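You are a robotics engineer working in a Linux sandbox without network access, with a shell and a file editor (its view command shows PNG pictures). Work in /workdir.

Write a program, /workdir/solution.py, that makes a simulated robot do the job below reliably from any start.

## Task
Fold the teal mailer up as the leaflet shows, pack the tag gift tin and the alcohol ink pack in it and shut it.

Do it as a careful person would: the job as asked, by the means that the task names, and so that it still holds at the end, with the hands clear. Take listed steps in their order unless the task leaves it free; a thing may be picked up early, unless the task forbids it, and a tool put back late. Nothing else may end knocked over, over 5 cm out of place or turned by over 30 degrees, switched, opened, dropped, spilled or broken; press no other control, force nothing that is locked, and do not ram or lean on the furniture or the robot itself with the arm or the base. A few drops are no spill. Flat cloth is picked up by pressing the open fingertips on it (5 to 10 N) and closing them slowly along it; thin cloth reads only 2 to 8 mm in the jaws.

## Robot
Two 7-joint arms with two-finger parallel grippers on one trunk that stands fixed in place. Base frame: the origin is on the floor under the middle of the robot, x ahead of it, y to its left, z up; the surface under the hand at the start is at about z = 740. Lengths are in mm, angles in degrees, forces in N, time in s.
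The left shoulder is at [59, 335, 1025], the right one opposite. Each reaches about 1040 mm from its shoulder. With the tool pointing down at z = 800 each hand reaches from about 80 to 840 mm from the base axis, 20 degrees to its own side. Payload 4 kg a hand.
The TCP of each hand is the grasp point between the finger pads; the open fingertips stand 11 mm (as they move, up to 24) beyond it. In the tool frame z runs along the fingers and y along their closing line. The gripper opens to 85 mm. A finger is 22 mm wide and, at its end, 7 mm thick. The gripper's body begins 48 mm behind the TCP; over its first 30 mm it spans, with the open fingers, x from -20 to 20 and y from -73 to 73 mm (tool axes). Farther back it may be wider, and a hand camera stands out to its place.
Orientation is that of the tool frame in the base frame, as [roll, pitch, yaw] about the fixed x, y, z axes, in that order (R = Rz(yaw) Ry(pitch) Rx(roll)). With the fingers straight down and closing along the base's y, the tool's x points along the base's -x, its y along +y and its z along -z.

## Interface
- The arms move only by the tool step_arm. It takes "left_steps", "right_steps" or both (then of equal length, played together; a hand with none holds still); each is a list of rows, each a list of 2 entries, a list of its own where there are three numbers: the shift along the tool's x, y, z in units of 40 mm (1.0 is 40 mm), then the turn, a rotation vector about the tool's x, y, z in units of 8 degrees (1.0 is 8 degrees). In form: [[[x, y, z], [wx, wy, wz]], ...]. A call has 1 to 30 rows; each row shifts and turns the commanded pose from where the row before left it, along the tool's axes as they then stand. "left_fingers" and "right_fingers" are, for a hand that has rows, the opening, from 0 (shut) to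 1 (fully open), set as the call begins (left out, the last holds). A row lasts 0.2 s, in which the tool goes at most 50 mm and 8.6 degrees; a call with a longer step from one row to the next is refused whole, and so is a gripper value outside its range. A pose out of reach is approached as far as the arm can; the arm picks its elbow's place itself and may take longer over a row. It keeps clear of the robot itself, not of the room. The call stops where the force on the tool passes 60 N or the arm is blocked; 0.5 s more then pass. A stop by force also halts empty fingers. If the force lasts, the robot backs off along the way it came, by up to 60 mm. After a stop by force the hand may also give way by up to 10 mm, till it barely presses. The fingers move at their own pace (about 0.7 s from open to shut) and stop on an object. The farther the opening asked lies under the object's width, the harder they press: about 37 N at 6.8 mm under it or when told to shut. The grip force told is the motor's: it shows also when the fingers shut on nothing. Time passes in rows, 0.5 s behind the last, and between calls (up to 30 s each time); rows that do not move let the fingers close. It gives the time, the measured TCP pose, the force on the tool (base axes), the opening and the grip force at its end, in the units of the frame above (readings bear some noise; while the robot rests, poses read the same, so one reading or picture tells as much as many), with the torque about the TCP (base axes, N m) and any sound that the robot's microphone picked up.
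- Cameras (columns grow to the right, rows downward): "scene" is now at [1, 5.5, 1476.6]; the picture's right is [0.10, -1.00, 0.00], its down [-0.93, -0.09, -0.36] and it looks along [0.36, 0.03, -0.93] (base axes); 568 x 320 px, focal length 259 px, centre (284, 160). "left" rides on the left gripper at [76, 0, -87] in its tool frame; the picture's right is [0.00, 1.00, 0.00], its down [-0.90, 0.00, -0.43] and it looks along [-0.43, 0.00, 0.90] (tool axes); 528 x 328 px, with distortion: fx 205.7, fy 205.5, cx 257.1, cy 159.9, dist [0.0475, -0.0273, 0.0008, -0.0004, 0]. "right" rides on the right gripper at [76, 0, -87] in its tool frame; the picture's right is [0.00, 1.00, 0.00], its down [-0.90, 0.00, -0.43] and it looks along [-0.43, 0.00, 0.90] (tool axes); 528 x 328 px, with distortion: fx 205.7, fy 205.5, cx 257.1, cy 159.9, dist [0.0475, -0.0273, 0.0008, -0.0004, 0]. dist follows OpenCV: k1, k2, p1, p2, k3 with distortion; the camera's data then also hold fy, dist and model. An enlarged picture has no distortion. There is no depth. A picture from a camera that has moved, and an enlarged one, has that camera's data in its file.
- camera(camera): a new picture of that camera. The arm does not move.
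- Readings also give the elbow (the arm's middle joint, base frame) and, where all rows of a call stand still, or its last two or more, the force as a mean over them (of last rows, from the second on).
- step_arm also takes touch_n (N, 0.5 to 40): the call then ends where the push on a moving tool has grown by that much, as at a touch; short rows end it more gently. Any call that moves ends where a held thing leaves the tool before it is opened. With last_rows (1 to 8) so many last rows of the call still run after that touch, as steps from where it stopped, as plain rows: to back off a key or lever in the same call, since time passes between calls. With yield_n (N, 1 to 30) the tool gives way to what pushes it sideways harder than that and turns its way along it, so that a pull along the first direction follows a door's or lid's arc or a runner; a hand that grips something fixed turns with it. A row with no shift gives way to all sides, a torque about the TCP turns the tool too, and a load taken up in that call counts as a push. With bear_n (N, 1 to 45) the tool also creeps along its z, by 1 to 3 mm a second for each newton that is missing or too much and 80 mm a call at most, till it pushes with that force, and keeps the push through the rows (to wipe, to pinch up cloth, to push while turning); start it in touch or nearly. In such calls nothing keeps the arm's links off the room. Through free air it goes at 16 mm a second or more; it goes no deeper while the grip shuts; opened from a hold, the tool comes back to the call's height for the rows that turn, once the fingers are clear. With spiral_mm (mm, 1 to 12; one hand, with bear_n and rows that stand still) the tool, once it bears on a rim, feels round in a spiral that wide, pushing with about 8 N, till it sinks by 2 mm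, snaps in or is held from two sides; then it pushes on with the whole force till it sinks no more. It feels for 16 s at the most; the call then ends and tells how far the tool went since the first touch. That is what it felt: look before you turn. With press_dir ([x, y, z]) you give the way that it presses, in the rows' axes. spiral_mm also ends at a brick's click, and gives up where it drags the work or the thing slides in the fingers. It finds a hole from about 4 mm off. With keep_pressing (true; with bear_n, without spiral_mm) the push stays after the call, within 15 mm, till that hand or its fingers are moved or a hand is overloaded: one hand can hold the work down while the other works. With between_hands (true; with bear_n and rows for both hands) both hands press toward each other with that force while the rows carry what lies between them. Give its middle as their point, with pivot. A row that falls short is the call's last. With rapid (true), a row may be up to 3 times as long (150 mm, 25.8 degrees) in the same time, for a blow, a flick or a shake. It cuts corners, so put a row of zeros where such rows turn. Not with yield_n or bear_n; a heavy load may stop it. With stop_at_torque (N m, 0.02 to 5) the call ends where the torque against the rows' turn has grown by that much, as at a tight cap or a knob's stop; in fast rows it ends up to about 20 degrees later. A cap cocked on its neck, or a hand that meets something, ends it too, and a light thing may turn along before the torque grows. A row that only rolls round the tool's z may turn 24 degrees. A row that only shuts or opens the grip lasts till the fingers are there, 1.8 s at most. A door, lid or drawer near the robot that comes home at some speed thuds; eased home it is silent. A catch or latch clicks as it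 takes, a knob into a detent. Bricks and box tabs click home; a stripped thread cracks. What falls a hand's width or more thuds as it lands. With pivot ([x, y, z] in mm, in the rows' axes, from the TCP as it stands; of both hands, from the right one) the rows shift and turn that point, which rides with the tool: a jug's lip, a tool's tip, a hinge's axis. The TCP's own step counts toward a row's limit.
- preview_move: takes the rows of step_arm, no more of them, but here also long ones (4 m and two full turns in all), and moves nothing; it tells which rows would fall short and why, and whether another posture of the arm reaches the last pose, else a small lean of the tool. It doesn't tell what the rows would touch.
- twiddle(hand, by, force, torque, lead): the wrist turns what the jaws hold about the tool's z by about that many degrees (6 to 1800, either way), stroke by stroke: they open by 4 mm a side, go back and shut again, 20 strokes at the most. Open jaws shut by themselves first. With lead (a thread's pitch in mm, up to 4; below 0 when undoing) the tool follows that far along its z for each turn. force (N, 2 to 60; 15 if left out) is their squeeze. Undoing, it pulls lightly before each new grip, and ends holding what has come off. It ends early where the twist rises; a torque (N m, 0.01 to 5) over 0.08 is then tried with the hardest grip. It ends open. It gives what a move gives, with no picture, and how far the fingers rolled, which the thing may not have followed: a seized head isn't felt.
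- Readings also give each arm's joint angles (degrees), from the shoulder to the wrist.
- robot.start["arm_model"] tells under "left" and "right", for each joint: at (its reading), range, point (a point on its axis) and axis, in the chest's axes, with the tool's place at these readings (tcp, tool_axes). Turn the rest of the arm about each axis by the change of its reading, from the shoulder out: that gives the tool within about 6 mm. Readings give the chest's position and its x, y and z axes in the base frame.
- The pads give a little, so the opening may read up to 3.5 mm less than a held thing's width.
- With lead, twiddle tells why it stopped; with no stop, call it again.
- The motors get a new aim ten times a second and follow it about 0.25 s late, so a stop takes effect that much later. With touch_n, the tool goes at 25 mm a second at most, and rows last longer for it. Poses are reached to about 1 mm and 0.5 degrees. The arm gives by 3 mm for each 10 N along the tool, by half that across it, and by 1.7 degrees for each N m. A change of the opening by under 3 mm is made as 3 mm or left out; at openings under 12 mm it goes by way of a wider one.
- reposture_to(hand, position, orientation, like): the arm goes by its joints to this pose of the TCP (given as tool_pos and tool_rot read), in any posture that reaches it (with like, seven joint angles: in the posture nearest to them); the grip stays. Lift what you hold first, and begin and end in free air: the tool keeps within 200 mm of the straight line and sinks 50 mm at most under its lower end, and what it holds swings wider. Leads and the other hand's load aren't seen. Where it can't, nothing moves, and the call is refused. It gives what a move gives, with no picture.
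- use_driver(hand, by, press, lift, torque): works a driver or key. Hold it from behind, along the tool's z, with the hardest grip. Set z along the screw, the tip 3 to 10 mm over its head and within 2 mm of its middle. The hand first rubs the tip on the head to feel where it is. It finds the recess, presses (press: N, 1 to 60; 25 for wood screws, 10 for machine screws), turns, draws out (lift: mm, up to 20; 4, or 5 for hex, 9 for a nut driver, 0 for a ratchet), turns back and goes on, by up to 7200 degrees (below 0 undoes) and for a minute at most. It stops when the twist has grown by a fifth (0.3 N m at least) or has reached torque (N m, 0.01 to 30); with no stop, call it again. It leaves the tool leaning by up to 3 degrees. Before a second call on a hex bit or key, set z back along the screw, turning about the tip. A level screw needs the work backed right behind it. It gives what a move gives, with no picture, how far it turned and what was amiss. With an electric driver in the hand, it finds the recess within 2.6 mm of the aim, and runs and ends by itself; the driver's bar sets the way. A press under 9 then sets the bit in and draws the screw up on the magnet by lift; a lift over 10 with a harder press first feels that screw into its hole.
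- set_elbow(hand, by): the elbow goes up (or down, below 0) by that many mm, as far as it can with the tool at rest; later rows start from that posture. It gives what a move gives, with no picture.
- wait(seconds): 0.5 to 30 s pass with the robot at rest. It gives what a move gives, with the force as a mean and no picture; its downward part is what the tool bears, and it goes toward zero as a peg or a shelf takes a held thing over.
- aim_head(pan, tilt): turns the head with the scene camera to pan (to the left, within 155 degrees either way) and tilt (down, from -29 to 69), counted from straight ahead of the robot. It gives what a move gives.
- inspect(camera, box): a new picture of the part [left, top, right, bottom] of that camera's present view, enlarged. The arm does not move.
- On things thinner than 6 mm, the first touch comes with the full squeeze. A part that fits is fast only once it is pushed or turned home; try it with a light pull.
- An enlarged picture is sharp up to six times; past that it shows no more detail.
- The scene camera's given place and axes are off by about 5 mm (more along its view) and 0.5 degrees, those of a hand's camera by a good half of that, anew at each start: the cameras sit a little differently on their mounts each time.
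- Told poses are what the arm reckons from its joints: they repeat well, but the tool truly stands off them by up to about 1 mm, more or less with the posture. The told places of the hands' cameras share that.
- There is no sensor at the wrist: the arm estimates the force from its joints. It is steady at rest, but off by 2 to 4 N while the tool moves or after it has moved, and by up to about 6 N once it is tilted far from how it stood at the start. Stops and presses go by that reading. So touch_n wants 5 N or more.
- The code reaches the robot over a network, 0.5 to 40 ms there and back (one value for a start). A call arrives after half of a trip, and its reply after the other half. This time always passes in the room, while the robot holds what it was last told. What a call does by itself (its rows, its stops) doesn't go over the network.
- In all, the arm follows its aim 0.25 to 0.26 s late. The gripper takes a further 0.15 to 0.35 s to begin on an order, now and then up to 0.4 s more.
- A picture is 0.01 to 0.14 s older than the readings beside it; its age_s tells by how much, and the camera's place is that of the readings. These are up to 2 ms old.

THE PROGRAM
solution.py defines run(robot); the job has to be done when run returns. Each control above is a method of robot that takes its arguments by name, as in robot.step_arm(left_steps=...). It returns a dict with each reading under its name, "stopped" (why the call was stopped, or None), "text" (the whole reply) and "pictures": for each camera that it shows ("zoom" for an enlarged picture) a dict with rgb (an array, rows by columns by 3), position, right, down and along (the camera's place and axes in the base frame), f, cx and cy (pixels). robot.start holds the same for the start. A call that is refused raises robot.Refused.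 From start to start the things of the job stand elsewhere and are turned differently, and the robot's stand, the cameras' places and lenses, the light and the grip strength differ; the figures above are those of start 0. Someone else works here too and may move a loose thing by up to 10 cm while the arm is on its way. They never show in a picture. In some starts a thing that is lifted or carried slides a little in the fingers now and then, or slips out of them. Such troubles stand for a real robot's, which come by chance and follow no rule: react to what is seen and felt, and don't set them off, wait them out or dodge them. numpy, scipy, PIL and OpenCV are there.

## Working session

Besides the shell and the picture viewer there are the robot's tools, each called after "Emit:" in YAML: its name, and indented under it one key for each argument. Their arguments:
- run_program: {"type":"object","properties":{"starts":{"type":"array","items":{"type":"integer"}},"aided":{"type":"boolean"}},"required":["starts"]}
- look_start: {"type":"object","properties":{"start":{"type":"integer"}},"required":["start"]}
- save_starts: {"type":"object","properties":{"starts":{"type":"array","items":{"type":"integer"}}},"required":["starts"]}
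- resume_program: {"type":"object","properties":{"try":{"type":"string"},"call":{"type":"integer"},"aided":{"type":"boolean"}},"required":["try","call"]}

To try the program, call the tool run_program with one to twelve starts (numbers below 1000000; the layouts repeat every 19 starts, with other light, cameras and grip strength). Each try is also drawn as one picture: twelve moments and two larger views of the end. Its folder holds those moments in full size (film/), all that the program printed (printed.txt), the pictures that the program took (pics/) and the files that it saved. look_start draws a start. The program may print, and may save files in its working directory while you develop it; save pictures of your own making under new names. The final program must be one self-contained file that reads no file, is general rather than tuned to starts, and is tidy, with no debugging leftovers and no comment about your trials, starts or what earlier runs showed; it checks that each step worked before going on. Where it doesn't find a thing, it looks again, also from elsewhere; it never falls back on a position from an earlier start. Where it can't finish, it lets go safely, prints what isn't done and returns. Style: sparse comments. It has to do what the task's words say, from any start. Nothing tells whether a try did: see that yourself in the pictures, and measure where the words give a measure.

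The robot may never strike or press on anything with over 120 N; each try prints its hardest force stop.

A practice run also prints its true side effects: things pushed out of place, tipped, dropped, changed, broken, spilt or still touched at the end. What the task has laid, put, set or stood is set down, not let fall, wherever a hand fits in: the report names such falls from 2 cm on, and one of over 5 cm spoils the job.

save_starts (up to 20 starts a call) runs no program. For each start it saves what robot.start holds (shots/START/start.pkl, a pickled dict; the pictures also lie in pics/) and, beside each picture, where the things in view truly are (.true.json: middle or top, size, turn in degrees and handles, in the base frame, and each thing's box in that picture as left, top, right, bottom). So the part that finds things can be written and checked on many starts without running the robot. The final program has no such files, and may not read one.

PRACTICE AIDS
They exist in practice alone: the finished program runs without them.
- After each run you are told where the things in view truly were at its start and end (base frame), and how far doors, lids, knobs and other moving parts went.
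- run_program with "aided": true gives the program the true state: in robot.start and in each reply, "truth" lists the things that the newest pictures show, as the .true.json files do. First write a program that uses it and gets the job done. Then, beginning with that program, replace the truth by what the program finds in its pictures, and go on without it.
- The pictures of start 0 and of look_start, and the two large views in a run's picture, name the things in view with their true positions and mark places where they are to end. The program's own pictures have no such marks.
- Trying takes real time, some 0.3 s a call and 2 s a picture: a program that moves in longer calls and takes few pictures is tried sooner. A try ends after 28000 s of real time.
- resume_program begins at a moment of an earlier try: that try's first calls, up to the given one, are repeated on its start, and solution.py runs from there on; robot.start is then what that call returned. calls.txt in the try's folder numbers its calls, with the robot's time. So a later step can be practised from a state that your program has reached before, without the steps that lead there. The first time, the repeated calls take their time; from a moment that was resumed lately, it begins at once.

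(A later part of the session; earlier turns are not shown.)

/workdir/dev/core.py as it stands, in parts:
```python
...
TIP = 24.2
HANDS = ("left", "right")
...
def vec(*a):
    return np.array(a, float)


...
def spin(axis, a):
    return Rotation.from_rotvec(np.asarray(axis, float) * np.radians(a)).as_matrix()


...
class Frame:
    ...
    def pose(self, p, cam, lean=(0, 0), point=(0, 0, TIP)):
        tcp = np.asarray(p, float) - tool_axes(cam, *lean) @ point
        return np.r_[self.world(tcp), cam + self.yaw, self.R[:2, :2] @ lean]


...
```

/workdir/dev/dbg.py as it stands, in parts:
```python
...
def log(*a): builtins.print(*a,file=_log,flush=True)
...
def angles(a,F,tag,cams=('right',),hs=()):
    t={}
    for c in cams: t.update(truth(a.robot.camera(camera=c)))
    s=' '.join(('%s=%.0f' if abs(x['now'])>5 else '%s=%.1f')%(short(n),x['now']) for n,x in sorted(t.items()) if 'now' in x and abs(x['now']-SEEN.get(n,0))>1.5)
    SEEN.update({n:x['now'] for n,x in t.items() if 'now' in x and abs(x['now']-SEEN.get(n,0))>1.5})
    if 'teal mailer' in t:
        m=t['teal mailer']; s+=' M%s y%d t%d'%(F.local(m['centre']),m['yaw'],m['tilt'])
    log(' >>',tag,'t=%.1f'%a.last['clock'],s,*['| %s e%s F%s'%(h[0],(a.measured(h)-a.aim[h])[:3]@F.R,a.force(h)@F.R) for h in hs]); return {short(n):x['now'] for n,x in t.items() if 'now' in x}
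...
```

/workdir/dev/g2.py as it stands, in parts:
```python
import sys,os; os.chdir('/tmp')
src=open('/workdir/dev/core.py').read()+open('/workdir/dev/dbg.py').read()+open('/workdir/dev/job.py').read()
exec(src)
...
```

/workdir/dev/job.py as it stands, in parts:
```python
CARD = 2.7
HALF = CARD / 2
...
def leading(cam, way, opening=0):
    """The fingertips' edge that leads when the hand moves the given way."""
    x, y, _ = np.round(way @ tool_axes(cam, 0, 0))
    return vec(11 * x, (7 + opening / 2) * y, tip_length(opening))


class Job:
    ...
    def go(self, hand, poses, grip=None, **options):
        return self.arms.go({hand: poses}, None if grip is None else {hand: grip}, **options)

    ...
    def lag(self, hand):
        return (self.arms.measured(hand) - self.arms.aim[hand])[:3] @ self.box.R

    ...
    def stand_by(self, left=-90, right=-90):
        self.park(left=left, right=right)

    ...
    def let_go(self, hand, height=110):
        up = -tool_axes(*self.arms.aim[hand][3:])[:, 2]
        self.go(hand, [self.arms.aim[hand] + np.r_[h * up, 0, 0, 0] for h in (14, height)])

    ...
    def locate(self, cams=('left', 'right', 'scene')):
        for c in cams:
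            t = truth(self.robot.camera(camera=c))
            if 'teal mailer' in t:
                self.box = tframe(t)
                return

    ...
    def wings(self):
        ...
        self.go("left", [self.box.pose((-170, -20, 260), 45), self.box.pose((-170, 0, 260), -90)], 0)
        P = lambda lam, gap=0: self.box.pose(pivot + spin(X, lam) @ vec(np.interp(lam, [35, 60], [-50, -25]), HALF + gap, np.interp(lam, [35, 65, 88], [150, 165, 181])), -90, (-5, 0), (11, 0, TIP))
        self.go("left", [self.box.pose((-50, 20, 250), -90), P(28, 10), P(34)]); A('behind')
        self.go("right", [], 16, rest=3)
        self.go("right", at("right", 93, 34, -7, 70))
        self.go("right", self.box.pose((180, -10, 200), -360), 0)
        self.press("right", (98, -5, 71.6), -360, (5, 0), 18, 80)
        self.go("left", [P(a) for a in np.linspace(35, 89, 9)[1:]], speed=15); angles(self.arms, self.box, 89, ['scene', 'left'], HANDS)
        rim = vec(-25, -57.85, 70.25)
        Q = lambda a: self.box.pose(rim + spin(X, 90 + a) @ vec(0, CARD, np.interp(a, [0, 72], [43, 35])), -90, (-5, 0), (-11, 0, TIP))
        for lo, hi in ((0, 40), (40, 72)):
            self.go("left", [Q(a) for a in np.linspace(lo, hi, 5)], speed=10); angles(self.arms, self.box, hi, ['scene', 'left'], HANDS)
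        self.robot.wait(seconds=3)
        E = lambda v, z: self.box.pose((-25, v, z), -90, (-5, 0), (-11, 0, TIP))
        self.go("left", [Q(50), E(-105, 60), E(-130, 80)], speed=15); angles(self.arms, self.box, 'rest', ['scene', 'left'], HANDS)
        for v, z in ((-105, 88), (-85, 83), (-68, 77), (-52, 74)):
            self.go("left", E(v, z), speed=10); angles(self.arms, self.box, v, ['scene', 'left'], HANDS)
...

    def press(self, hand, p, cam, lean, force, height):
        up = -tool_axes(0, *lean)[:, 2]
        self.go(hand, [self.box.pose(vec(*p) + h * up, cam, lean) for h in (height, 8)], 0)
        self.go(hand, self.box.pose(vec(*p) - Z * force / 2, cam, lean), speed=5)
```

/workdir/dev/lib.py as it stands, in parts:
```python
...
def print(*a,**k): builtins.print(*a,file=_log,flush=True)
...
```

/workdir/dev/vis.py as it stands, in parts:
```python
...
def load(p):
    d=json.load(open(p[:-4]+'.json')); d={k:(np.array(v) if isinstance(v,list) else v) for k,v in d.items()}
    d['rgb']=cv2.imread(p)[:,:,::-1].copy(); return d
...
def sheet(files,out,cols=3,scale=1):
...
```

View /workdir/view/a.png

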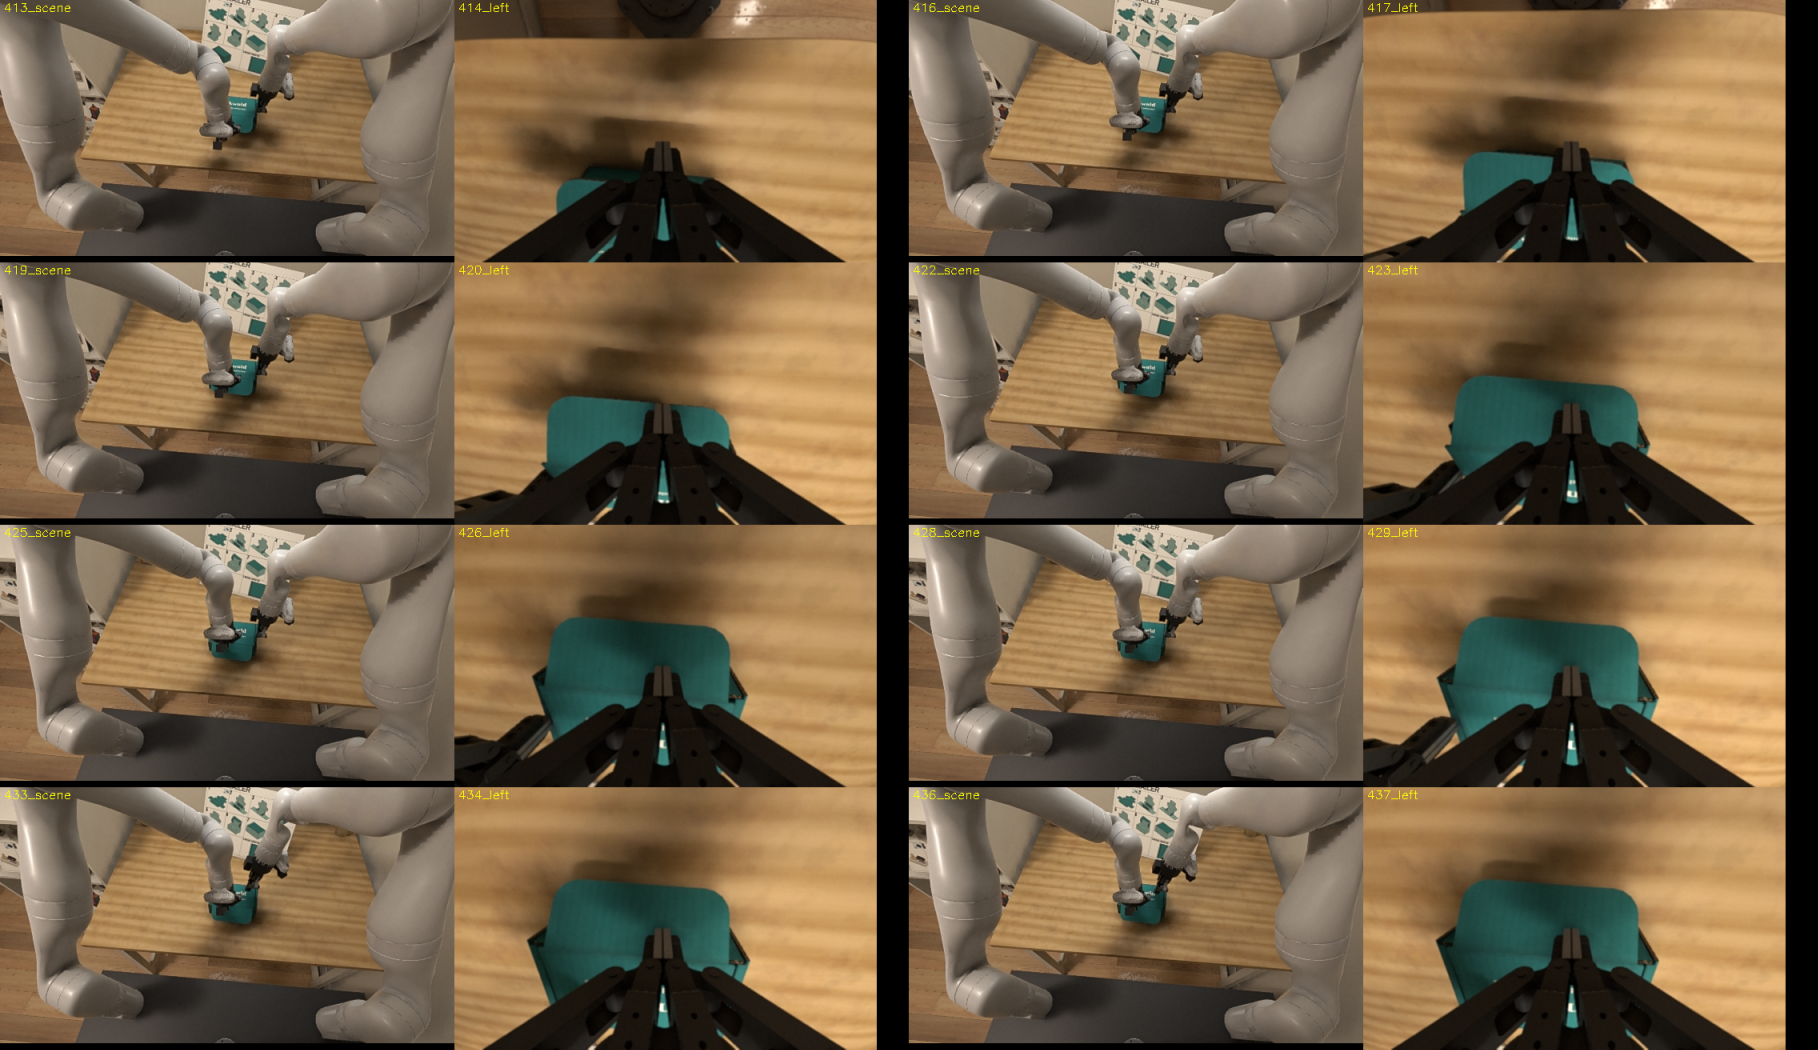

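```bash
cd /workdir; python3 - <<'E'
s=open('dev/job.py').read()
i=s.index("        rim = vec(-25, -57.85, 70.25)"); j=s.index("    def press(self")
new='''        self.crease()

    def crease(self):
        rim = vec(-25, -57.85, 70.25)
        Q = lambda a: self.box.pose(rim + spin(X, 90 + a) @ vec(0, CARD, np.interp(a, [0, 72], [43, 35])), -90, (-5, 0), (-11, 0, TIP))
        self.go("left", [Q(a) for a in np.linspace(0, 56, 7)], speed=10); angles(self.arms, self.box, 56, ['scene', 'left'], HANDS)
        self.robot.wait(seconds=3)
        self.go("left", [Q(40), self.box.pose((-25, -115, 62), -90, (-5, 0), (-11, 0, TIP)), self.box.pose((0, -150, 80), -90)], speed=15)
        self.let_go("right", 50)
        self.tuck()

    def tuck(self, d=14):
        A = lambda tag: angles(self.arms, self.box, tag, ['scene', 'left', 'right'], HANDS)
        pivot = vec(0, 57.3, 70.25)
        self.locate()
        t = A('rest')
        S = lambda v, z: self.box.pose((0, v, z), -360, (0, 15), leading(-360, -Y))
        self.go("right", [self.box.pose((90, 90, 130), -360, (0, 15)), S(75, 110), S(66, 58)])
        self.go("right", S(58, 58), speed=5)
        edge = pivot + spin(X, t['LID']) @ (109.8 * Z + spin(X, t['TF']) @ (62 * Z)); log('  edge', edge)
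        E = lambda v, z: self.box.pose((0, v, z), -90, (0, 0), (-11, 0, TIP))
        low = edge[2] - d
        self.go("left", E(edge[1] - 8, low), speed=15)
        for v, z in ((edge[1] + 8, low), (-85, (low + 74) / 2), (-66, 74), (-50, 74)):
            self.go("left", E(v, z), speed=8); A(v)
        self.go("left", E(-50, 63), speed=4); A('pin')
        L = lambda lam, gap=0: self.box.pose(pivot + spin(X, lam) @ vec(10, HALF + gap, 50), -360, (5, 22), (0, 0, TIP + 4))
        self.go("right", [S(70, 100), L(30, 15), L(40)], speed=15)
        for lam in (50, 58, 66, 74):
            self.go("right", L(lam), speed=6); A(lam)
        self.go("left", [E(-54, 76), E(-90, 110), self.box.pose((-150, -90, 160), -90)], speed=15)
        for lam in (84, 92, 97):
            self.go("right", L(lam), speed=6); A(lam)
        self.robot.wait(seconds=4)
        self.go("right", L(50, 40), speed=10)
        self.stand_by()
        A('end')
        self.robot.wait(seconds=20)
        A('later')

'''
open('dev/job.py','w').write(s[:i]+new+s[j:])
E
dev/mk 'preload("right",(0,2.5,8.6))' 'crease()'
```

```text
(no output)
```

Emit:
resume_program:
  try: "055_start10"
  call: 356
  aided: true

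```text
start 10: the program ran to its end; ended at 530 s after 2 calls; force stops 1, the hardest at 60 N; side effects: order mailer flap is still touched; order mailer right roll is still touched; picture: runs/056_start10/film.png
truly, at the start (base frame, mm): teal mailer middle [390.0, 22.0, 741.0], turned -80.0 degrees; tag gift tin middle [386.0, 327.0, 748.0], turned -40.0 degrees; teal mailer inside top [393.0, 23.0, 743.0], turned -80.0 degrees; alcohol ink pack middle [401.0, -374.0, 754.0], turned -28.0 degrees; teal mailer left back ear middle [458.0, 151.0, 741.0], turned to 0.0 degrees (shut 90.0, open 0.0); teal mailer left lid wing middle [549.0, 159.0, 741.0], turned to 0.0 degrees (shut 90.0, open 0.0); teal mailer left inner wall middle [355.0, 222.0, 741.0], turned to 0.0 degrees (shut 90.0, open 0.0); teal mailer left wall top middle [361.0, 186.0, 741.0], turned to 0.0 degrees (shut 90.0, open 0.0); teal mailer left outer wall middle [368.0, 148.0, 741.0], turned to -0.0 degrees (shut 90.0, open 0.0); teal mailer right inner wall middle [424.0, -178.0, 741.0], turned to 0.0 degrees (shut 90.0, open 0.0); teal mailer right wall top middle [418.0, -141.0, 741.0], turned to 0.0 degrees (shut 90.0, open 0.0); teal mailer right back ear middle [498.0, -76.0, 741.0], turned to 0.0 degrees (shut 90.0, open 0.0); teal mailer back wall middle [479.0, 38.0, 741.0], turned to -0.0 degrees (shut 90.0, open 0.0); teal mailer lid middle [567.0, 53.0, 741.0], turned to -0.0 degrees (shut 90.0, open 0.0); teal mailer right outer wall middle [411.0, -104.0, 741.0], turned to -0.0 degrees (shut 90.0, open 0.0); teal mailer right lid wing middle [586.0, -53.0, 741.0], turned to 0.0 degrees (shut 90.0, open 0.0)
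truly, at the end (base frame, mm): teal mailer middle [483.0, 11.0, 741.0], turned -93.0 degrees; tag gift tin middle [474.0, 10.0, 779.0], turned -92.0 degrees; teal mailer inside top [487.0, 11.0, 743.0], turned -93.0 degrees; teal mailer right wall top middle [479.0, -79.0, 811.0], turned to 87.6 degrees (shut 90.0, open 0.0); teal mailer tuck flap middle [405.0, 14.0, 795.0], turned to 39.8 degrees (shut 90.0, open 0.0); teal mailer right lid wing middle [479.0, -72.0, 787.0], turned to 88.1 degrees (shut 90.0, open 0.0); teal mailer right outer wall middle [479.0, -83.0, 776.0], turned to 89.7 degrees (shut 90.0, open 0.0); teal mailer right inner wall middle [480.0, -76.0, 777.0], turned to 92.8 degrees (shut 90.0, open 0.0); teal mailer front wall middle [428.0, 13.0, 776.0], turned to 91.1 degrees (shut 90.0, open 0.0); teal mailer right back ear middle [510.0, -81.0, 774.0], turned to 89.5 degrees (shut 90.0, open 0.0); teal mailer lid middle [484.0, 11.0, 812.0], turned to 87.0 degrees (shut 90.0, open 0.0); teal mailer left lid wing middle [487.0, 94.0, 787.0], turned to 88.1 degrees (shut 90.0, open 0.0); teal mailer left wall top middle [487.0, 101.0, 811.0], turned to 87.0 degrees (shut 90.0, open 0.0); teal mailer left outer wall middle [488.0, 104.0, 776.0], turned to 89.7 degrees (shut 90.0, open 0.0); teal mailer back wall middle [539.0, 8.0, 776.0], turned to 91.1 degrees (shut 90.0, open 0.0); mailer leaflet middle [846.0, -23.0, 873.0], turned -107.0 degrees
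truly, parts that move: teal mailer left back ear turns from 90 (shut) to 0 (open) degrees: 0 at the start, 0 to 89.5 on the way, 89.5 at the end; teal mailer left lid wing turns from 90 (shut) to 0 (open) degrees: 0 at the start, -0.3 to 94.3 on the way, 88.1 at the end; teal mailer left inner wall turns from 90 (shut) to 0 (open) degrees: 0 at the start, 0 to 93.4 on the way, 93.4 at the end; teal mailer left wall top turns from 90 (shut) to 0 (open) degrees: 0 at the start, 0 to 88.7 on the way, 87 at the end; teal mailer left outer wall turns from 90 (shut) to 0 (open) degrees: -0 at the start, -0 to 89.7 on the way, 89.7 at the end; teal mailer right inner wall turns from 90 (shut) to 0 (open) degrees: 0 at the start, 0 to 92.8 on the way, 92.8 at the end; teal mailer right wall top turns from 90 (shut) to 0 (open) degrees: 0 at the start, 0 to 88.1 on the way, 87.6 at the end; teal mailer right back ear turns from 90 (shut) to 0 (open) degrees: 0 at the start, 0 to 90 on the way, 89.5 at the end
```

```bash
cd /workdir; dev/lg
```

```text
== preload("right",(0,2.5,8.6))
== crease()
 TEXT t=530.3 stopped in row 7 (right hand): the force on the tool passed its limit at 60 N (the readings are from after the stop); the commanded pose is now the measured one
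ABORT
```

View /workdir/runs/056_start10/film.png

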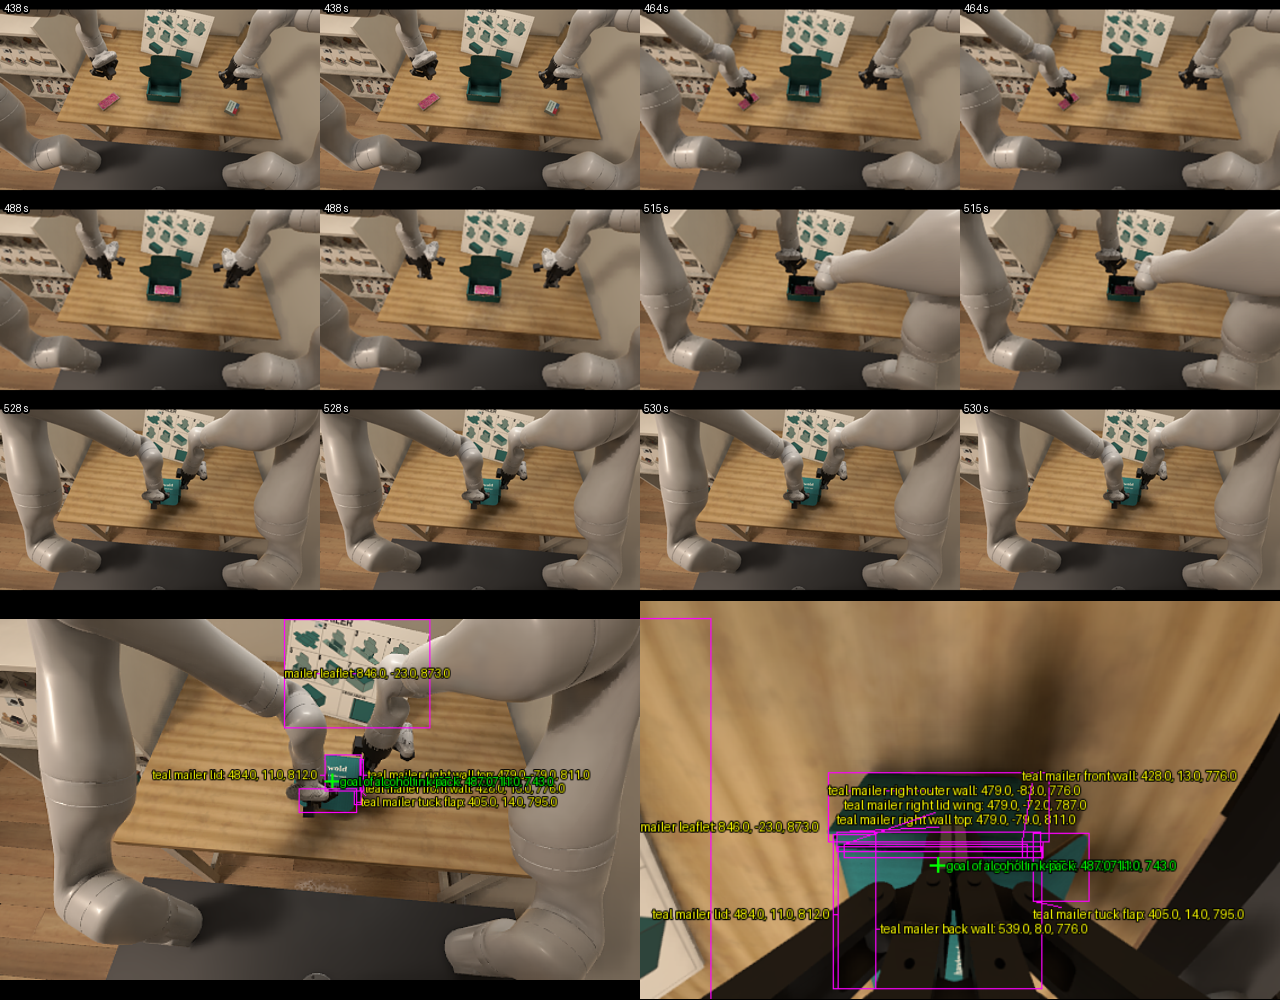

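```bash
cd /workdir; cat runs/056*/calls.txt | tail -5; ls runs/056*/pics | tail; cat runs/056*/pics/*scene.json | tail -30
```

```text
354 522.4 s step_arm
355 523.7 s step_arm
356 528.1 s step_arm
357 528.2 s camera
358 530.3 s step_arm
406_scene.json
406_scene.png
{"position": [10.3, 5.6, 1485.1], "right": [0.0846, -0.9964, 0.0], "down": [-0.872, -0.0741, -0.4839], "along": [0.4822, 0.0409, -0.8751], "f": 259.5, "cx": 284.0, "cy": 160.0, "age_s": 0.086}
```

```bash
cd /workdir; python3 - <<'E'
s=open('dev/job.py').read()
s=s.replace('''        self.go("left", [Q(a) for a in np.linspace(0, 56, 7)], speed=10); angles(self.arms, self.box, 56, ['scene', 'left'], HANDS)
''','''        log(self.box.o, self.box.yaw)
        for a in np.linspace(0, 56, 8):
            self.go("left", Q(a), speed=10); angles(self.arms, self.box, a, ['scene', 'left'], HANDS)
''')
open('dev/job.py','w').write(s)
E
dev/mk 'preload("right",(0,2.5,8.6))' 'crease()'
```

```text
(no output)
```

Emit:
resume_program:
  try: "055_start10"
  call: 356
  aided: true

```text
start 10: the program ran to its end; ended at 549 s after 40 calls; force stops 0; side effects: order mailer flap is still touched; order mailer back is still touched; picture: runs/057_start10/film.png
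truly, at the start (base frame, mm): teal mailer middle [390.0, 22.0, 741.0], turned -80.0 degrees; tag gift tin middle [386.0, 327.0, 748.0], turned -40.0 degrees; teal mailer inside top [393.0, 23.0, 743.0], turned -80.0 degrees; alcohol ink pack middle [401.0, -374.0, 754.0], turned -28.0 degrees; teal mailer left back ear middle [458.0, 151.0, 741.0], turned to 0.0 degrees (shut 90.0, open 0.0); teal mailer left lid wing middle [549.0, 159.0, 741.0], turned to 0.0 degrees (shut 90.0, open 0.0); teal mailer left inner wall middle [355.0, 222.0, 741.0], turned to 0.0 degrees (shut 90.0, open 0.0); teal mailer left wall top middle [361.0, 186.0, 741.0], turned to 0.0 degrees (shut 90.0, open 0.0); teal mailer left outer wall middle [368.0, 148.0, 741.0], turned to -0.0 degrees (shut 90.0, open 0.0); teal mailer right inner wall middle [424.0, -178.0, 741.0], turned to 0.0 degrees (shut 90.0, open 0.0); teal mailer right wall top middle [418.0, -141.0, 741.0], turned to 0.0 degrees (shut 90.0, open 0.0); teal mailer right back ear middle [498.0, -76.0, 741.0], turned to 0.0 degrees (shut 90.0, open 0.0); teal mailer back wall middle [479.0, 38.0, 741.0], turned to -0.0 degrees (shut 90.0, open 0.0); teal mailer lid middle [567.0, 53.0, 741.0], turned to -0.0 degrees (shut 90.0, open 0.0); teal mailer right outer wall middle [411.0, -104.0, 741.0], turned to -0.0 degrees (shut 90.0, open 0.0); teal mailer right lid wing middle [586.0, -53.0, 741.0], turned to 0.0 degrees (shut 90.0, open 0.0)
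truly, at the end (base frame, mm): teal mailer middle [480.0, 12.0, 742.0], turned -91.0 degrees; teal mailer tuck flap middle [407.0, 13.0, 829.0], turned to 56.0 degrees (shut 90.0, open 0.0); teal mailer back wall middle [536.0, 12.0, 776.0], turned to 91.0 degrees (shut 90.0, open 0.0); teal mailer lid middle [484.0, 12.0, 829.0], turned to 69.2 degrees (shut 90.0, open 0.0); teal mailer front wall middle [424.0, 13.0, 776.0], turned to 90.8 degrees (shut 90.0, open 0.0); teal mailer right back ear middle [510.0, -78.0, 774.0], turned to 89.5 degrees (shut 90.0, open 0.0); teal mailer right lid wing middle [474.0, -70.0, 805.0], turned to 88.6 degrees (shut 90.0, open 0.0); teal mailer left wall top middle [481.0, 102.0, 811.0], turned to 85.8 degrees (shut 90.0, open 0.0); teal mailer right wall top middle [479.0, -78.0, 811.0], turned to 86.9 degrees (shut 90.0, open 0.0); teal mailer right inner wall middle [479.0, -74.0, 777.0], turned to 92.8 degrees (shut 90.0, open 0.0); teal mailer right outer wall middle [479.0, -81.0, 776.0], turned to 89.6 degrees (shut 90.0, open 0.0); mailer leaflet middle [846.0, -23.0, 873.0], turned -107.0 degrees
truly, parts that move: teal mailer left back ear turns from 90 (shut) to 0 (open) degrees: 0 at the start, 0 to 0 on the way, 0 at the end; teal mailer left lid wing turns from 90 (shut) to 0 (open) degrees: 0 at the start, 0 to 88.1 on the way, 88.1 at the end; teal mailer left inner wall turns from 90 (shut) to 0 (open) degrees: 0 at the start, 0 to 92.9 on the way, 92.9 at the end; teal mailer left wall top turns from 90 (shut) to 0 (open) degrees: 0 at the start, 0 to 87.8 on the way, 85.8 at the end; teal mailer left outer wall turns from 90 (shut) to 0 (open) degrees: -0 at the start, -0 to 89.7 on the way, 89.7 at the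 end; teal mailer right inner wall turns from 90 (shut) to 0 (open) degrees: 0 at the start, 0 to 92.8 on the way, 92.8 at the end; teal mailer right wall top turns from 90 (shut) to 0 (open) degrees: 0 at the start, 0 to 87.7 on the way, 86.9 at the end; teal mailer right back ear turns from 90 (shut) to 0 (open) degrees: 0 at the start, 0 to 89.5 on the way, 89.5 at the end
```

```bash
cd /workdir; dev/lg
```

```text
== preload("right",(0,2.5,8.6))
== crease()
[476. 13. 740.] -90.0
 >> 0.0 t=528.9 BW=91 FW=90 LIW=93 LLW=88 LOW=90 LWT=88 LID=87 RIW=93 RLW=88 ROW=90 RWT=88 TF=4.0 M[0. 0. 1.] y-90 t0 | l e[0.4 -0. -0.2] F[1.1 -0.4 2.2] | r e[0. 2.5 8.6] F[1.3 -3. 17.6]
 >> 8.0 t=529.6 TF=9 M[0. 0. 1.] y-90 t0 | l e[-0.1 0.1 0.2] F[0. 0.1 3.6] | r e[0. 2.5 8.6] F[1.2 -3.1 17.6]
 >> 16.0 t=530.4 TF=15 M[0. 0. 1.] y-90 t0 | l e[0. -1. 0.8] F[0.2 -2.2 5.1] | r e[0. 2.5 8.6] F[1.2 -2.9 17.2]
 >> 24.0 t=531.1 TF=23 M[0. 0. 1.] y-90 t0 | l e[-0.3 -1.3 0.9] F[0.5 -2.2 5.2] | r e[0. 2.5 8.6] F[1.2 -2.8 17.2]
 >> 32.0 t=531.9 TF=31 M[0. 0. 1.] y-90 t0 | l e[-0.1 -1.9 1. ] F[0.8 -2.7 4.8] | r e[0. 2.6 8.6] F[1.2 -2.9 17.5]
 >> 40.0 t=532.6 FW=91 TF=38 M[0. 0. 1.] y-90 t0 | l e[-0.3 -2.5 -0.1] F[0.4 -4. 4. ] | r e[-0.1 2.6 8.6] F[1.2 -2.8 17.4]
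 >> 48.0 t=533.4 TF=45 M[0. 1. 1.] y-90 t0 | l e[-0.3 -2.4 0.1] F[-0.9 -4.7 4.5] | r e[-0.1 3. 8.6] F[0.8 -3.2 18.3]
 >> 56.0 t=534.1 TF=52 M[0. 1. 1.] y-90 t0 | l e[-0.4 -3. 0. ] F[-0.8 -5.5 6.3] | r e[-0.1 3. 8.6] F[0.6 -2.8 17.6]
 >> rest t=541.3 LID=80 TF=28 M[0. 0. 1.] y-90 t0 | l e[-0.3 -0.6 -0.9] F[0.6 0.9 -0.6] | r e[0.6 2.2 0.2] F[-0.8 -0.4 0. ]
 edge [0. -109.9 68.9]
 >> -101.85853866258604 t=547.5 LID=76 RBE=90 TF=42 M[0. 2. 1.] y-91 t0 | l e[-0.5 -3. -0.9] F[0.5 -3.4 0.1] | r e[1.2 3.9 -1.1] F[-0.9 3.4 1. ]
 TEXT t=548.7 left hand out of reach, approached as far as the arm can: row 3 (row 3: the arm would meet the other arm; short by 6.0 mm and 0.0 degrees)
ABORT
```

```bash
cd /workdir; python3 - <<'E'
s=open('dev/job.py').read()
s=s.replace('''        for a in np.linspace(0, 56, 8):
            self.go("left", Q(a), speed=10); angles(self.arms, self.box, a, ['scene', 'left'], HANDS)
''','''        self.go("left", [Q(a) for a in np.linspace(0, 52, 8)], speed=3); angles(self.arms, self.box, 52, ['scene', 'left'], HANDS)
''')
s=s.replace("S = lambda v, z: self.box.pose((0, v, z), -360, (0, 15), leading(-360, -Y))","S = lambda v, z: self.box.pose((5, v, z), -360, (14, 15), leading(-360, -Y))")
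s=s.replace("E = lambda v, z: self.box.pose((0, v, z), -90, (0, 0), (-11, 0, TIP))","E = lambda v, z: self.box.pose((0, v, z), -90, (-12, 0), (-11, 0, TIP))")
s=s.replace("-360, (5, 22), (0, 0, TIP + 4))","-360, (14, 20), (0, 0, TIP + 4))")
open('dev/job.py','w').write(s)
E
dev/mk 'preload("right",(0,2.5,8.6))' 'crease()'
```

```text
(no output)
```

Emit:
resume_program:
  try: "055_start10"
  call: 356
  aided: true

```text
start 10: the program ran to its end; ended at 601 s after 76 calls; force stops 0; side effects: none; picture: runs/058_start10/film.png
truly, at the start (base frame, mm): teal mailer middle [390.0, 22.0, 741.0], turned -80.0 degrees; tag gift tin middle [386.0, 327.0, 748.0], turned -40.0 degrees; teal mailer inside top [393.0, 23.0, 743.0], turned -80.0 degrees; alcohol ink pack middle [401.0, -374.0, 754.0], turned -28.0 degrees; teal mailer left back ear middle [458.0, 151.0, 741.0], turned to 0.0 degrees (shut 90.0, open 0.0); teal mailer left lid wing middle [549.0, 159.0, 741.0], turned to 0.0 degrees (shut 90.0, open 0.0); teal mailer left inner wall middle [355.0, 222.0, 741.0], turned to 0.0 degrees (shut 90.0, open 0.0); teal mailer left wall top middle [361.0, 186.0, 741.0], turned to 0.0 degrees (shut 90.0, open 0.0); teal mailer left outer wall middle [368.0, 148.0, 741.0], turned to -0.0 degrees (shut 90.0, open 0.0); teal mailer right inner wall middle [424.0, -178.0, 741.0], turned to 0.0 degrees (shut 90.0, open 0.0); teal mailer right wall top middle [418.0, -141.0, 741.0], turned to 0.0 degrees (shut 90.0, open 0.0); teal mailer right back ear middle [498.0, -76.0, 741.0], turned to 0.0 degrees (shut 90.0, open 0.0); teal mailer back wall middle [479.0, 38.0, 741.0], turned to -0.0 degrees (shut 90.0, open 0.0); teal mailer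 lid middle [567.0, 53.0, 741.0], turned to -0.0 degrees (shut 90.0, open 0.0); teal mailer right outer wall middle [411.0, -104.0, 741.0], turned to -0.0 degrees (shut 90.0, open 0.0); teal mailer right lid wing middle [586.0, -53.0, 741.0], turned to 0.0 degrees (shut 90.0, open 0.0)
truly, at the end (base frame, mm): tag gift tin middle [492.0, 9.0, 779.0], turned -95.0 degrees; teal mailer left wall top middle [512.0, 99.0, 811.0], turned to 84.6 degrees (shut 90.0, open 0.0); teal mailer right wall top middle [495.0, -80.0, 811.0], turned to 85.9 degrees (shut 90.0, open 0.0); teal mailer left lid wing middle [507.0, 92.0, 798.0], turned to 88.1 degrees (shut 90.0, open 0.0); teal mailer right lid wing middle [492.0, -73.0, 798.0], turned to 88.1 degrees (shut 90.0, open 0.0); teal mailer left outer wall middle [512.0, 103.0, 776.0], turned to 89.7 degrees (shut 90.0, open 0.0); teal mailer right outer wall middle [495.0, -84.0, 776.0], turned to 89.7 degrees (shut 90.0, open 0.0); teal mailer tuck flap middle [426.0, 16.0, 820.0], turned to 44.3 degrees (shut 90.0, open 0.0); teal mailer lid middle [505.0, 9.0, 823.0], turned to 75.3 degrees (shut 90.0, open 0.0); teal mailer front wall middle [448.0, 14.0, 776.0], turned to 91.1 degrees (shut 90.0, open 0.0); teal mailer back wall middle [559.0, 4.0, 776.0], turned to 91.1 degrees (shut 90.0, open 0.0)
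truly, parts that move: teal mailer left back ear turns from 90 (shut) to 0 (open) degrees: 0 at the start, 0 to 0 on the way, 0 at the end; teal mailer left lid wing turns from 90 (shut) to 0 (open) degrees: 0 at the start, 0 to 88.5 on the way, 88.1 at the end; teal mailer left inner wall turns from 90 (shut) to 0 (open) degrees: 0 at the start, 0 to 94.1 on the way, 94.1 at the end; teal mailer left wall top turns from 90 (shut) to 0 (open) degrees: 0 at the start, 0 to 87.8 on the way, 84.6 at the end; teal mailer left outer wall turns from 90 (shut) to 0 (open) degrees: -0 at the start, -0 to 89.7 on the way, 89.7 at the end; teal mailer right inner wall turns from 90 (shut) to 0 (open) degrees: 0 at the start, 0 to 94.5 on the way, 94.5 at the end; teal mailer right wall top turns from 90 (shut) to 0 (open) degrees: 0 at the start, 0 to 87.7 on the way, 85.9 at the end; teal mailer right back ear turns from 90 (shut) to 0 (open) degrees: 0 at the start, 0 to 89.5 on the way, 89.5 at the end
```

```bash
cd /workdir; dev/lg
```

```text
== preload("right",(0,2.5,8.6))
== crease()
[476. 13. 740.] -90.0
 >> 52 t=531.9 BW=91 FW=91 LIW=93 LLW=88 LOW=90 LWT=87 LID=87 RIW=93 RLW=88 ROW=90 RWT=88 TF=46 M[0. 3. 1.] y-91 t0 | l e[-0.8 -1.7 1.1] F[-2.5 -3.2 6. ] | r e[-0.3 3.7 8.3] F[1.9 -2.8 15.2]
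 >> rest t=539.0 LID=73 TF=24 M[0. 0. 1.] y-91 t0 | l e[-0.6 0.1 -1. ] F[1.4 0.6 -0.6] | r e[0.4 2.1 -0.6] F[0.1 -0.3 -0.7]
 edge [0. -109.4 93.8]
 >> -101.35252200176718 t=544.4 LID=69 RBE=90 TF=37 M[0.9 4. 1. ] y-92 t0 | l e[-1.1 -2.8 -1.6] F[-1.3 -4.3 0.2] | r e[2.1 5. -1.4] F[1.8 3.1 -0.5]
 >> -85 t=545.6 LID=60 TF=66 M[0.9 4. 1. ] y-92 t0 | l e[-0.8 -2.5 -1.1] F[-0.5 -5. -0.5] | r e[2.4 5.5 -1.3] F[2.2 3.5 -0.3]
 >> -66 t=546.7 LWT=85 LID=53 TF=90 M[0.9 3. 1. ] y-92 t0 | l e[-1.2 -2.4 -1.4] F[0.4 -3.7 -0.3] | r e[2.2 4.7 -1.3] F[2.4 2.2 0.1]
 >> -50 t=547.7 LID=48 TF=107 M[0.9 3. 1. ] y-92 t0 | l e[-1.1 -0.8 -1.5] F[0. -2.5 -0.9] | r e[1.9 4.5 -1.1] F[2.3 1.8 0. ]
 >> pin t=548.9 M[0.9 3. 1. ] y-92 t0 | l e[-1.2 -0.4 -0.3] F[1.1 -0.4 0.8] | r e[1.9 4.3 -1. ] F[2.3 1.4 0.5]
 >> 50 t=552.0 LID=59 TF=85 M[3.6 25.1 1. ] y-95 t0 | l e[-0.8 -1.7 -1.8] F[0.1 -1.6 -1.5] | r e[0.4 3.3 0.5] F[1.2 1.8 2.7]
 >> 58 t=553.0 LID=63 M[3.6 25.1 1. ] y-95 t0 | l e[-0.8 -1.1 -1.5] F[0.2 -1.4 -1.1] | r e[0.1 4.4 1.1] F[0.9 2.5 2.5]
 >> 66 t=553.9 LID=72 TF=77 M[3.6 25.1 1. ] y-95 t0 | l e[-0.7 -0. -0.5] F[0.2 0. 0.1] | r e[0.2 2.3 -0.7] F[1.4 -0.2 1.5]
 >> 74 t=554.9 LID=77 TF=68 | l e[-0.9 -0.2 -0.9] F[0.2 0.3 0. ] | r e[-0.3 2.5 -0.4] F[-0.3 0.8 3.3]
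 >> 84 t=559.6 LID=85 TF=57 | l e[-0.4 0.4 -0.9] F[1.5 0.2 -0.3] | r e[0.1 2.8 -0.4] F[-0.6 -0.4 3.2]
 >> 92 t=560.6 LID=86 RIW=94 RWT=86 TF=49 | l e[-0.4 0.3 -0.8] F[1.6 0.3 -0.3] | r e[-0. 3. 4.] F[0.5 -0.7 10.8]
 >> 97 t=561.3 TF=44 | l e[-0.4 0.2 -0.7] F[1.6 0.5 -0.3] | r e[-0. 2.6 7.8] F[1.4 -2.1 16.6]
 >> end t=580.2 LID=75 | l e[-0.3 -0.5 0.1] F[1.2 0.6 0.1] | r e[-1.5 -0.1 -0.7] F[-1.5 -0.6 0.7]
 >> later t=580.2 | l e[-0.3 -0.5 0.1] F[1.2 0.6 0.1] | r e[-1.5 -0.1 -0.7] F[-1.5 -0.6 0.7]
```

```bash
cd /workdir; python3 - <<'E'
s=open('dev/job.py').read()
i=s.index("        edge = pivot + spin(X, t['LID'])"); j=s.index("        L = lambda lam, gap=0: self.box.pose(pivot + spin(X, lam) @ vec(10")
s=s[:i]+'''        E = lambda v, z: self.box.pose((0, v, z), -90, (-12, 0), (-11, 0, TIP))
        self.go("left", E(-122, 54), speed=15)
        self.go("left", [E(-100, 54), E(-66, 74), E(-49, 74)], speed=8); A('in')
        for z in (60, 56, 52, 48, 44, 40):
            self.go("left", E(-49, z), speed=4); A(z)
            if self.lag("left")[2] > 4: break
'''+s[j:]
open('dev/job.py','w').write(s)
E
dev/mk 'preload("right",(0,2.5,8.6))' 'crease()'
```

```text
(no output)
```

Emit:
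resume_program:
  try: "055_start10"
  call: 356
  aided: true

```text
start 10: the program ran to its end; ended at 600 s after 68 calls; force stops 0; side effects: none; picture: runs/059_start10/film.png
truly, at the start (base frame, mm): teal mailer middle [390.0, 22.0, 741.0], turned -80.0 degrees; tag gift tin middle [386.0, 327.0, 748.0], turned -40.0 degrees; teal mailer inside top [393.0, 23.0, 743.0], turned -80.0 degrees; alcohol ink pack middle [401.0, -374.0, 754.0], turned -28.0 degrees; teal mailer left back ear middle [458.0, 151.0, 741.0], turned to 0.0 degrees (shut 90.0, open 0.0); teal mailer left lid wing middle [549.0, 159.0, 741.0], turned to 0.0 degrees (shut 90.0, open 0.0); teal mailer left inner wall middle [355.0, 222.0, 741.0], turned to 0.0 degrees (shut 90.0, open 0.0); teal mailer left wall top middle [361.0, 186.0, 741.0], turned to 0.0 degrees (shut 90.0, open 0.0); teal mailer left outer wall middle [368.0, 148.0, 741.0], turned to -0.0 degrees (shut 90.0, open 0.0); teal mailer right inner wall middle [424.0, -178.0, 741.0], turned to 0.0 degrees (shut 90.0, open 0.0); teal mailer right wall top middle [418.0, -141.0, 741.0], turned to 0.0 degrees (shut 90.0, open 0.0); teal mailer right back ear middle [498.0, -76.0, 741.0], turned to 0.0 degrees (shut 90.0, open 0.0); teal mailer back wall middle [479.0, 38.0, 741.0], turned to -0.0 degrees (shut 90.0, open 0.0); teal mailer lid middle [567.0, 53.0, 741.0], turned to -0.0 degrees (shut 90.0, open 0.0); teal mailer right outer wall middle [411.0, -104.0, 741.0], turned to -0.0 degrees (shut 90.0, open 0.0); teal mailer right lid wing middle [586.0, -53.0, 741.0], turned to 0.0 degrees (shut 90.0, open 0.0)
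truly, at the end (base frame, mm): teal mailer left wall top middle [483.0, 103.0, 811.0], turned to 85.0 degrees (shut 90.0, open 0.0); teal mailer right wall top middle [477.0, -77.0, 811.0], turned to 86.0 degrees (shut 90.0, open 0.0); teal mailer left outer wall middle [483.0, 107.0, 776.0], turned to 89.7 degrees (shut 90.0, open 0.0); teal mailer left lid wing middle [485.0, 96.0, 783.0], turned to 88.1 degrees (shut 90.0, open 0.0); teal mailer left inner wall middle [483.0, 100.0, 777.0], turned to 95.3 degrees (shut 90.0, open 0.0); teal mailer right outer wall middle [477.0, -80.0, 776.0], turned to 89.7 degrees (shut 90.0, open 0.0); teal mailer right lid wing middle [479.0, -70.0, 783.0], turned to 88.1 degrees (shut 90.0, open 0.0); teal mailer right inner wall middle [477.0, -74.0, 777.0], turned to 94.4 degrees (shut 90.0, open 0.0); teal mailer lid middle [481.0, 13.0, 808.0], turned to 91.5 degrees (shut 90.0, open 0.0); teal mailer front wall middle [423.0, 15.0, 776.0], turned to 89.5 degrees (shut 90.0, open 0.0); teal mailer back wall middle [536.0, 12.0, 776.0], turned to 90.8 degrees (shut 90.0, open 0.0)
truly, parts that move: teal mailer left back ear turns from 90 (shut) to 0 (open) degrees: 0 at the start, 0 to 0 on the way, 0 at the end; teal mailer left lid wing turns from 90 (shut) to 0 (open) degrees: 0 at the start, 0 to 88.9 on the way, 88.1 at the end; teal mailer left inner wall turns from 90 (shut) to 0 (open) degrees: 0 at the start, 0 to 95.3 on the way, 95.3 at the end; teal mailer left wall top turns from 90 (shut) to 0 (open) degrees: 0 at the start, 0 to 87.8 on the way, 85 at the end; teal mailer left outer wall turns from 90 (shut) to 0 (open) degrees: -0 at the start, -0 to 89.7 on the way, 89.7 at the end; teal mailer right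 inner wall turns from 90 (shut) to 0 (open) degrees: 0 at the start, 0 to 94.4 on the way, 94.4 at the end; teal mailer right wall top turns from 90 (shut) to 0 (open) degrees: 0 at the start, 0 to 87.7 on the way, 86 at the end; teal mailer right back ear turns from 90 (shut) to 0 (open) degrees: 0 at the start, 0 to 89.5 on the way, 89.5 at the end
```

```bash
cd /workdir; dev/lg
```

```text
== preload("right",(0,2.5,8.6))
== crease()
[476. 13. 740.] -90.0
 >> 52 t=531.9 BW=91 FW=91 LIW=93 LLW=88 LOW=90 LWT=87 LID=87 RIW=93 RLW=88 ROW=90 RWT=88 TF=48 M[0. 1. 1.] y-90 t0 | l e[-0.5 -3.2 0.2] F[-1.4 -5. 4.8] | r e[-0.1 2.9 8.6] F[1.3 -2.2 16.6]
 >> rest t=538.4 LID=75 TF=25 M[0. 0. 1.] y-90 t0 | l e[-0.6 0.4 -0.8] F[1.2 0.8 -0.4] | r e[0.2 2.1 -0.4] F[0.5 -0. -0.3]
 >> in t=546.4 LWT=86 LID=40 RBE=90 TF=103 M[0. 3. 1.] y-92 t0 | l e[-1.1 -1.7 -1.1] F[0.3 -2.7 -0.1] | r e[1.4 4.2 -0.7] F[1.6 1.7 0.4]
 >> 60 t=547.8 LID=41 TF=107 M[0. 3. 1.] y-92 t0 | l e[0.7 -0.2 2.7] F[1.4 -1.4 6.6] | r e[1.3 3.9 -0.6] F[1.4 1.6 1.1]
 >> 56 t=548.5 M[0. 3. 1.] y-92 t0 | l e[1.6 -0.1 5.6] F[0.2 -2.5 12. ] | r e[1.3 3.9 -0.6] F[1.4 1.7 0.9]
 >> 50 t=551.8 LID=43 M[0. 3. 1.] y-92 t0 | l e[1.6 0.1 5.6] F[-0. -2.3 12.2] | r e[0.6 5.8 2.7] F[0.7 3.7 3.1]
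 >> 58 t=552.8 LID=52 TF=110 M[0. 3. 1.] y-92 t0 | l e[1.6 0.1 5.6] F[0.2 -1.9 11.7] | r e[0.6 4.5 2.5] F[1.9 0.7 3.2]
 >> 66 t=553.7 LID=62 M[0. 3. 1.] y-92 t0 | l e[1.6 0.1 5.6] F[0.2 -1.9 11.9] | r e[0.5 2.6 0.9] F[0. 2.5 2.1]
 >> 74 t=554.7 LID=70 TF=106 M[0. 3. 1.] y-92 t0 | l e[1.6 0.1 5.6] F[0.4 -1.5 11.1] | r e[0.3 2.7 1.4] F[1. 0.1 6.1]
 >> 84 t=559.7 LID=81 TF=98 M[0. 3. 1.] y-92 t0 | l e[-0.2 -0.1 0. ] F[0.9 0.3 -0.1] | r e[0. 2.1 1.1] F[-0.1 -0.6 4.4]
 >> 92 t=560.7 LIW=95 LID=90 TF=89 M[0. 3. 1.] y-92 t0 | l e[-0.2 -0.1 0. ] F[1. 0.6 -0.3] | r e[0. 2.2 0.9] F[1.8 -2.3 5.9]
 >> 97 t=561.5 RIW=94 RWT=86 | l e[-0.2 -0.2 0. ] F[1.2 0.3 -0.3] | r e[0. 1.6 3.8] F[2.2 -2.8 8.8]
 >> end t=578.9 FW=90 | l e[0.2 0.2 -0.5] F[1.5 -0. -0.2] | r e[-0.4 0. -1. ] F[-0.3 -0.2 0. ]
 >> later t=578.9 | l e[0.2 0.2 -0.5] F[1.5 -0. -0.2] | r e[-0.4 0. -1. ] F[-0.3 -0.2 0. ]
```

```bash
cd /workdir; ls shots shots/3 shots/3/pics; python3 - <<'E'
import sys,json,pickle; sys.path.insert(0,'dev')
from vis import *
sheet(['shots/%d/pics/000_scene.png'%i for i in range(19)],'view/a.png',4,0.85)
for i in range(19):
    t={}
    for c in ('scene','left','right'):
        d=json.load(open('shots/%d/pics/000_%s.true.json'%(i,c))); d=d if isinstance(d,list) else d['things']
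        t.update({x['name']:x for x in d})
    s=pickle.load(open('shots/%d/start.pkl'%i,'rb'))
    f=lambda n:'%4d %4d %4d'%(*t[n]['centre'][:2],t[n]['yaw']) if n in t else '      -       '
    print(i,'|',f('teal mailer'),'|',f('tag gift tin'),'|',f('alcohol ink pack'),'|',f('mailer leaflet'),'|',np.round(s['left_tool_pos']),np.round(s['right_tool_pos']),s['head pan, tilt'],[n for n in t if 'mailer' not in n and n not in('tag gift tin','alcohol ink pack')])
E
```

```text
shots:
0
1
10
11
12
13
14
15
16
17
18
2
3
4
5
6
7
8
9

shots/3:
pics
start.pkl

shots/3/pics:
000_left.json
000_left.png
000_left.true.json
000_right.json
000_right.png
000_right.true.json
000_scene.json
000_scene.png
000_scene.true.json
0 |  399   45  -73 |  485  301    7 |  506 -289   54 |       -        | [ 487.  241. 1022.] [ 505. -201. 1046.] [5.5, 68.8] []
1 |  476  -12 -135 |  508  356   76 |  485 -325  -85 |       -        | [ 488.  239. 1056.] [ 505. -202. 1015.] [7.6, 58.9] []
2 |  346  -35  -89 |  335  317  138 |  421 -365  -41 |       -        | [ 446.  111. 1056.] [ 472. -270. 1021.] [-7.1, 63.4] []
3 |  394   47 -120 |  424  364  -69 |  513 -338 -155 |       -        | [ 499.  215. 1024.] [ 527. -132.  979.] [-1.7, 60.4] []
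4 |  493  -87  -30 |  460  277  -22 |  404 -349 -136 |       -        | [ 519.  160. 1034.] [ 531. -332. 1005.] [-5.7, 58.5] []
5 |  501   32  -93 |  541  350 -101 |  487 -311 -136 |       -        | [ 508.  194. 1002.] [ 520. -157.  978.] [2.2, 57.0] []
6 |  455   28  154 |  332  317  175 |  437 -321   22 |       -        | [ 428.  169. 1069.] [ 517. -169. 1019.] [-2.0, 61.7] []
7 |  414   -1 -135 |  366  387  106 |  348 -377   85 |       -        | [ 494.  228. 1041.] [ 437. -146. 1057.] [1.0, 59.0] []
8 |  404   59  -55 |  352  383  142 |  450 -270 -167 |       -        | [ 460.  289. 1034.] [ 514. -178. 1034.] [2.2, 62.2] []
9 |  510   47  -51 |  492  387  127 |  495 -405  -34 |       -        | [ 485.  244. 1072.] [ 498. -219. 1005.] [0.2, 57.3] []
10 |  390   22  -80 |  386  327  -40 |  401 -374  -28 |       -        | [ 488.  238. 1027.] [ 499. -216. 1061.] [4.9, 61.1] []
11 |  475  105  -61 |  412  453  -84 |  415 -292  117 |       -        | [538. 322. 988.] [ 450.  -95. 1030.] [3.1, 58.5] []
12 |  391   36 -118 |  443  395  111 |  393 -314   53 |  792    3  -79 | [ 491.  312. 1052.] [ 525. -140.  987.] [3.3, 62.9] []
13 |  523  114  -58 |  503  381 -147 |  549 -365   62 |       -        | [ 444.  313. 1069.] [ 439. -135. 1046.] [-3.0, 55.5] []
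14 |  501  -71 -169 |  496  270  -32 |  393 -383  -28 |       -        | [ 432.  158. 1062.] [ 465. -283. 1012.] [-19.2, 59.2] []
15 |  580   77  150 |  503  342  158 |  488 -371   67 |       -        | [ 484.  247. 1027.] [ 522. -149. 1020.] [-0.5, 54.3] []
16 |  515   68 -135 |  531  330  116 |  556 -318  101 |       -        | [ 492.  232. 1032.] [ 505. -201. 1050.] [-1.9, 56.5] []
17 |  477  -61 -166 |  439  183   88 |  472 -430    8 |  778 -193 -108 | [ 438.  139. 1048.] [ 478. -259. 1065.] [-5.2, 58.3] []
18 |  422 -121  -68 |  517  280 -142 |  480 -449  -75 |       -        | [ 539.   69. 1074.] [ 495. -384.  979.] [-9.3, 59.4] []
```

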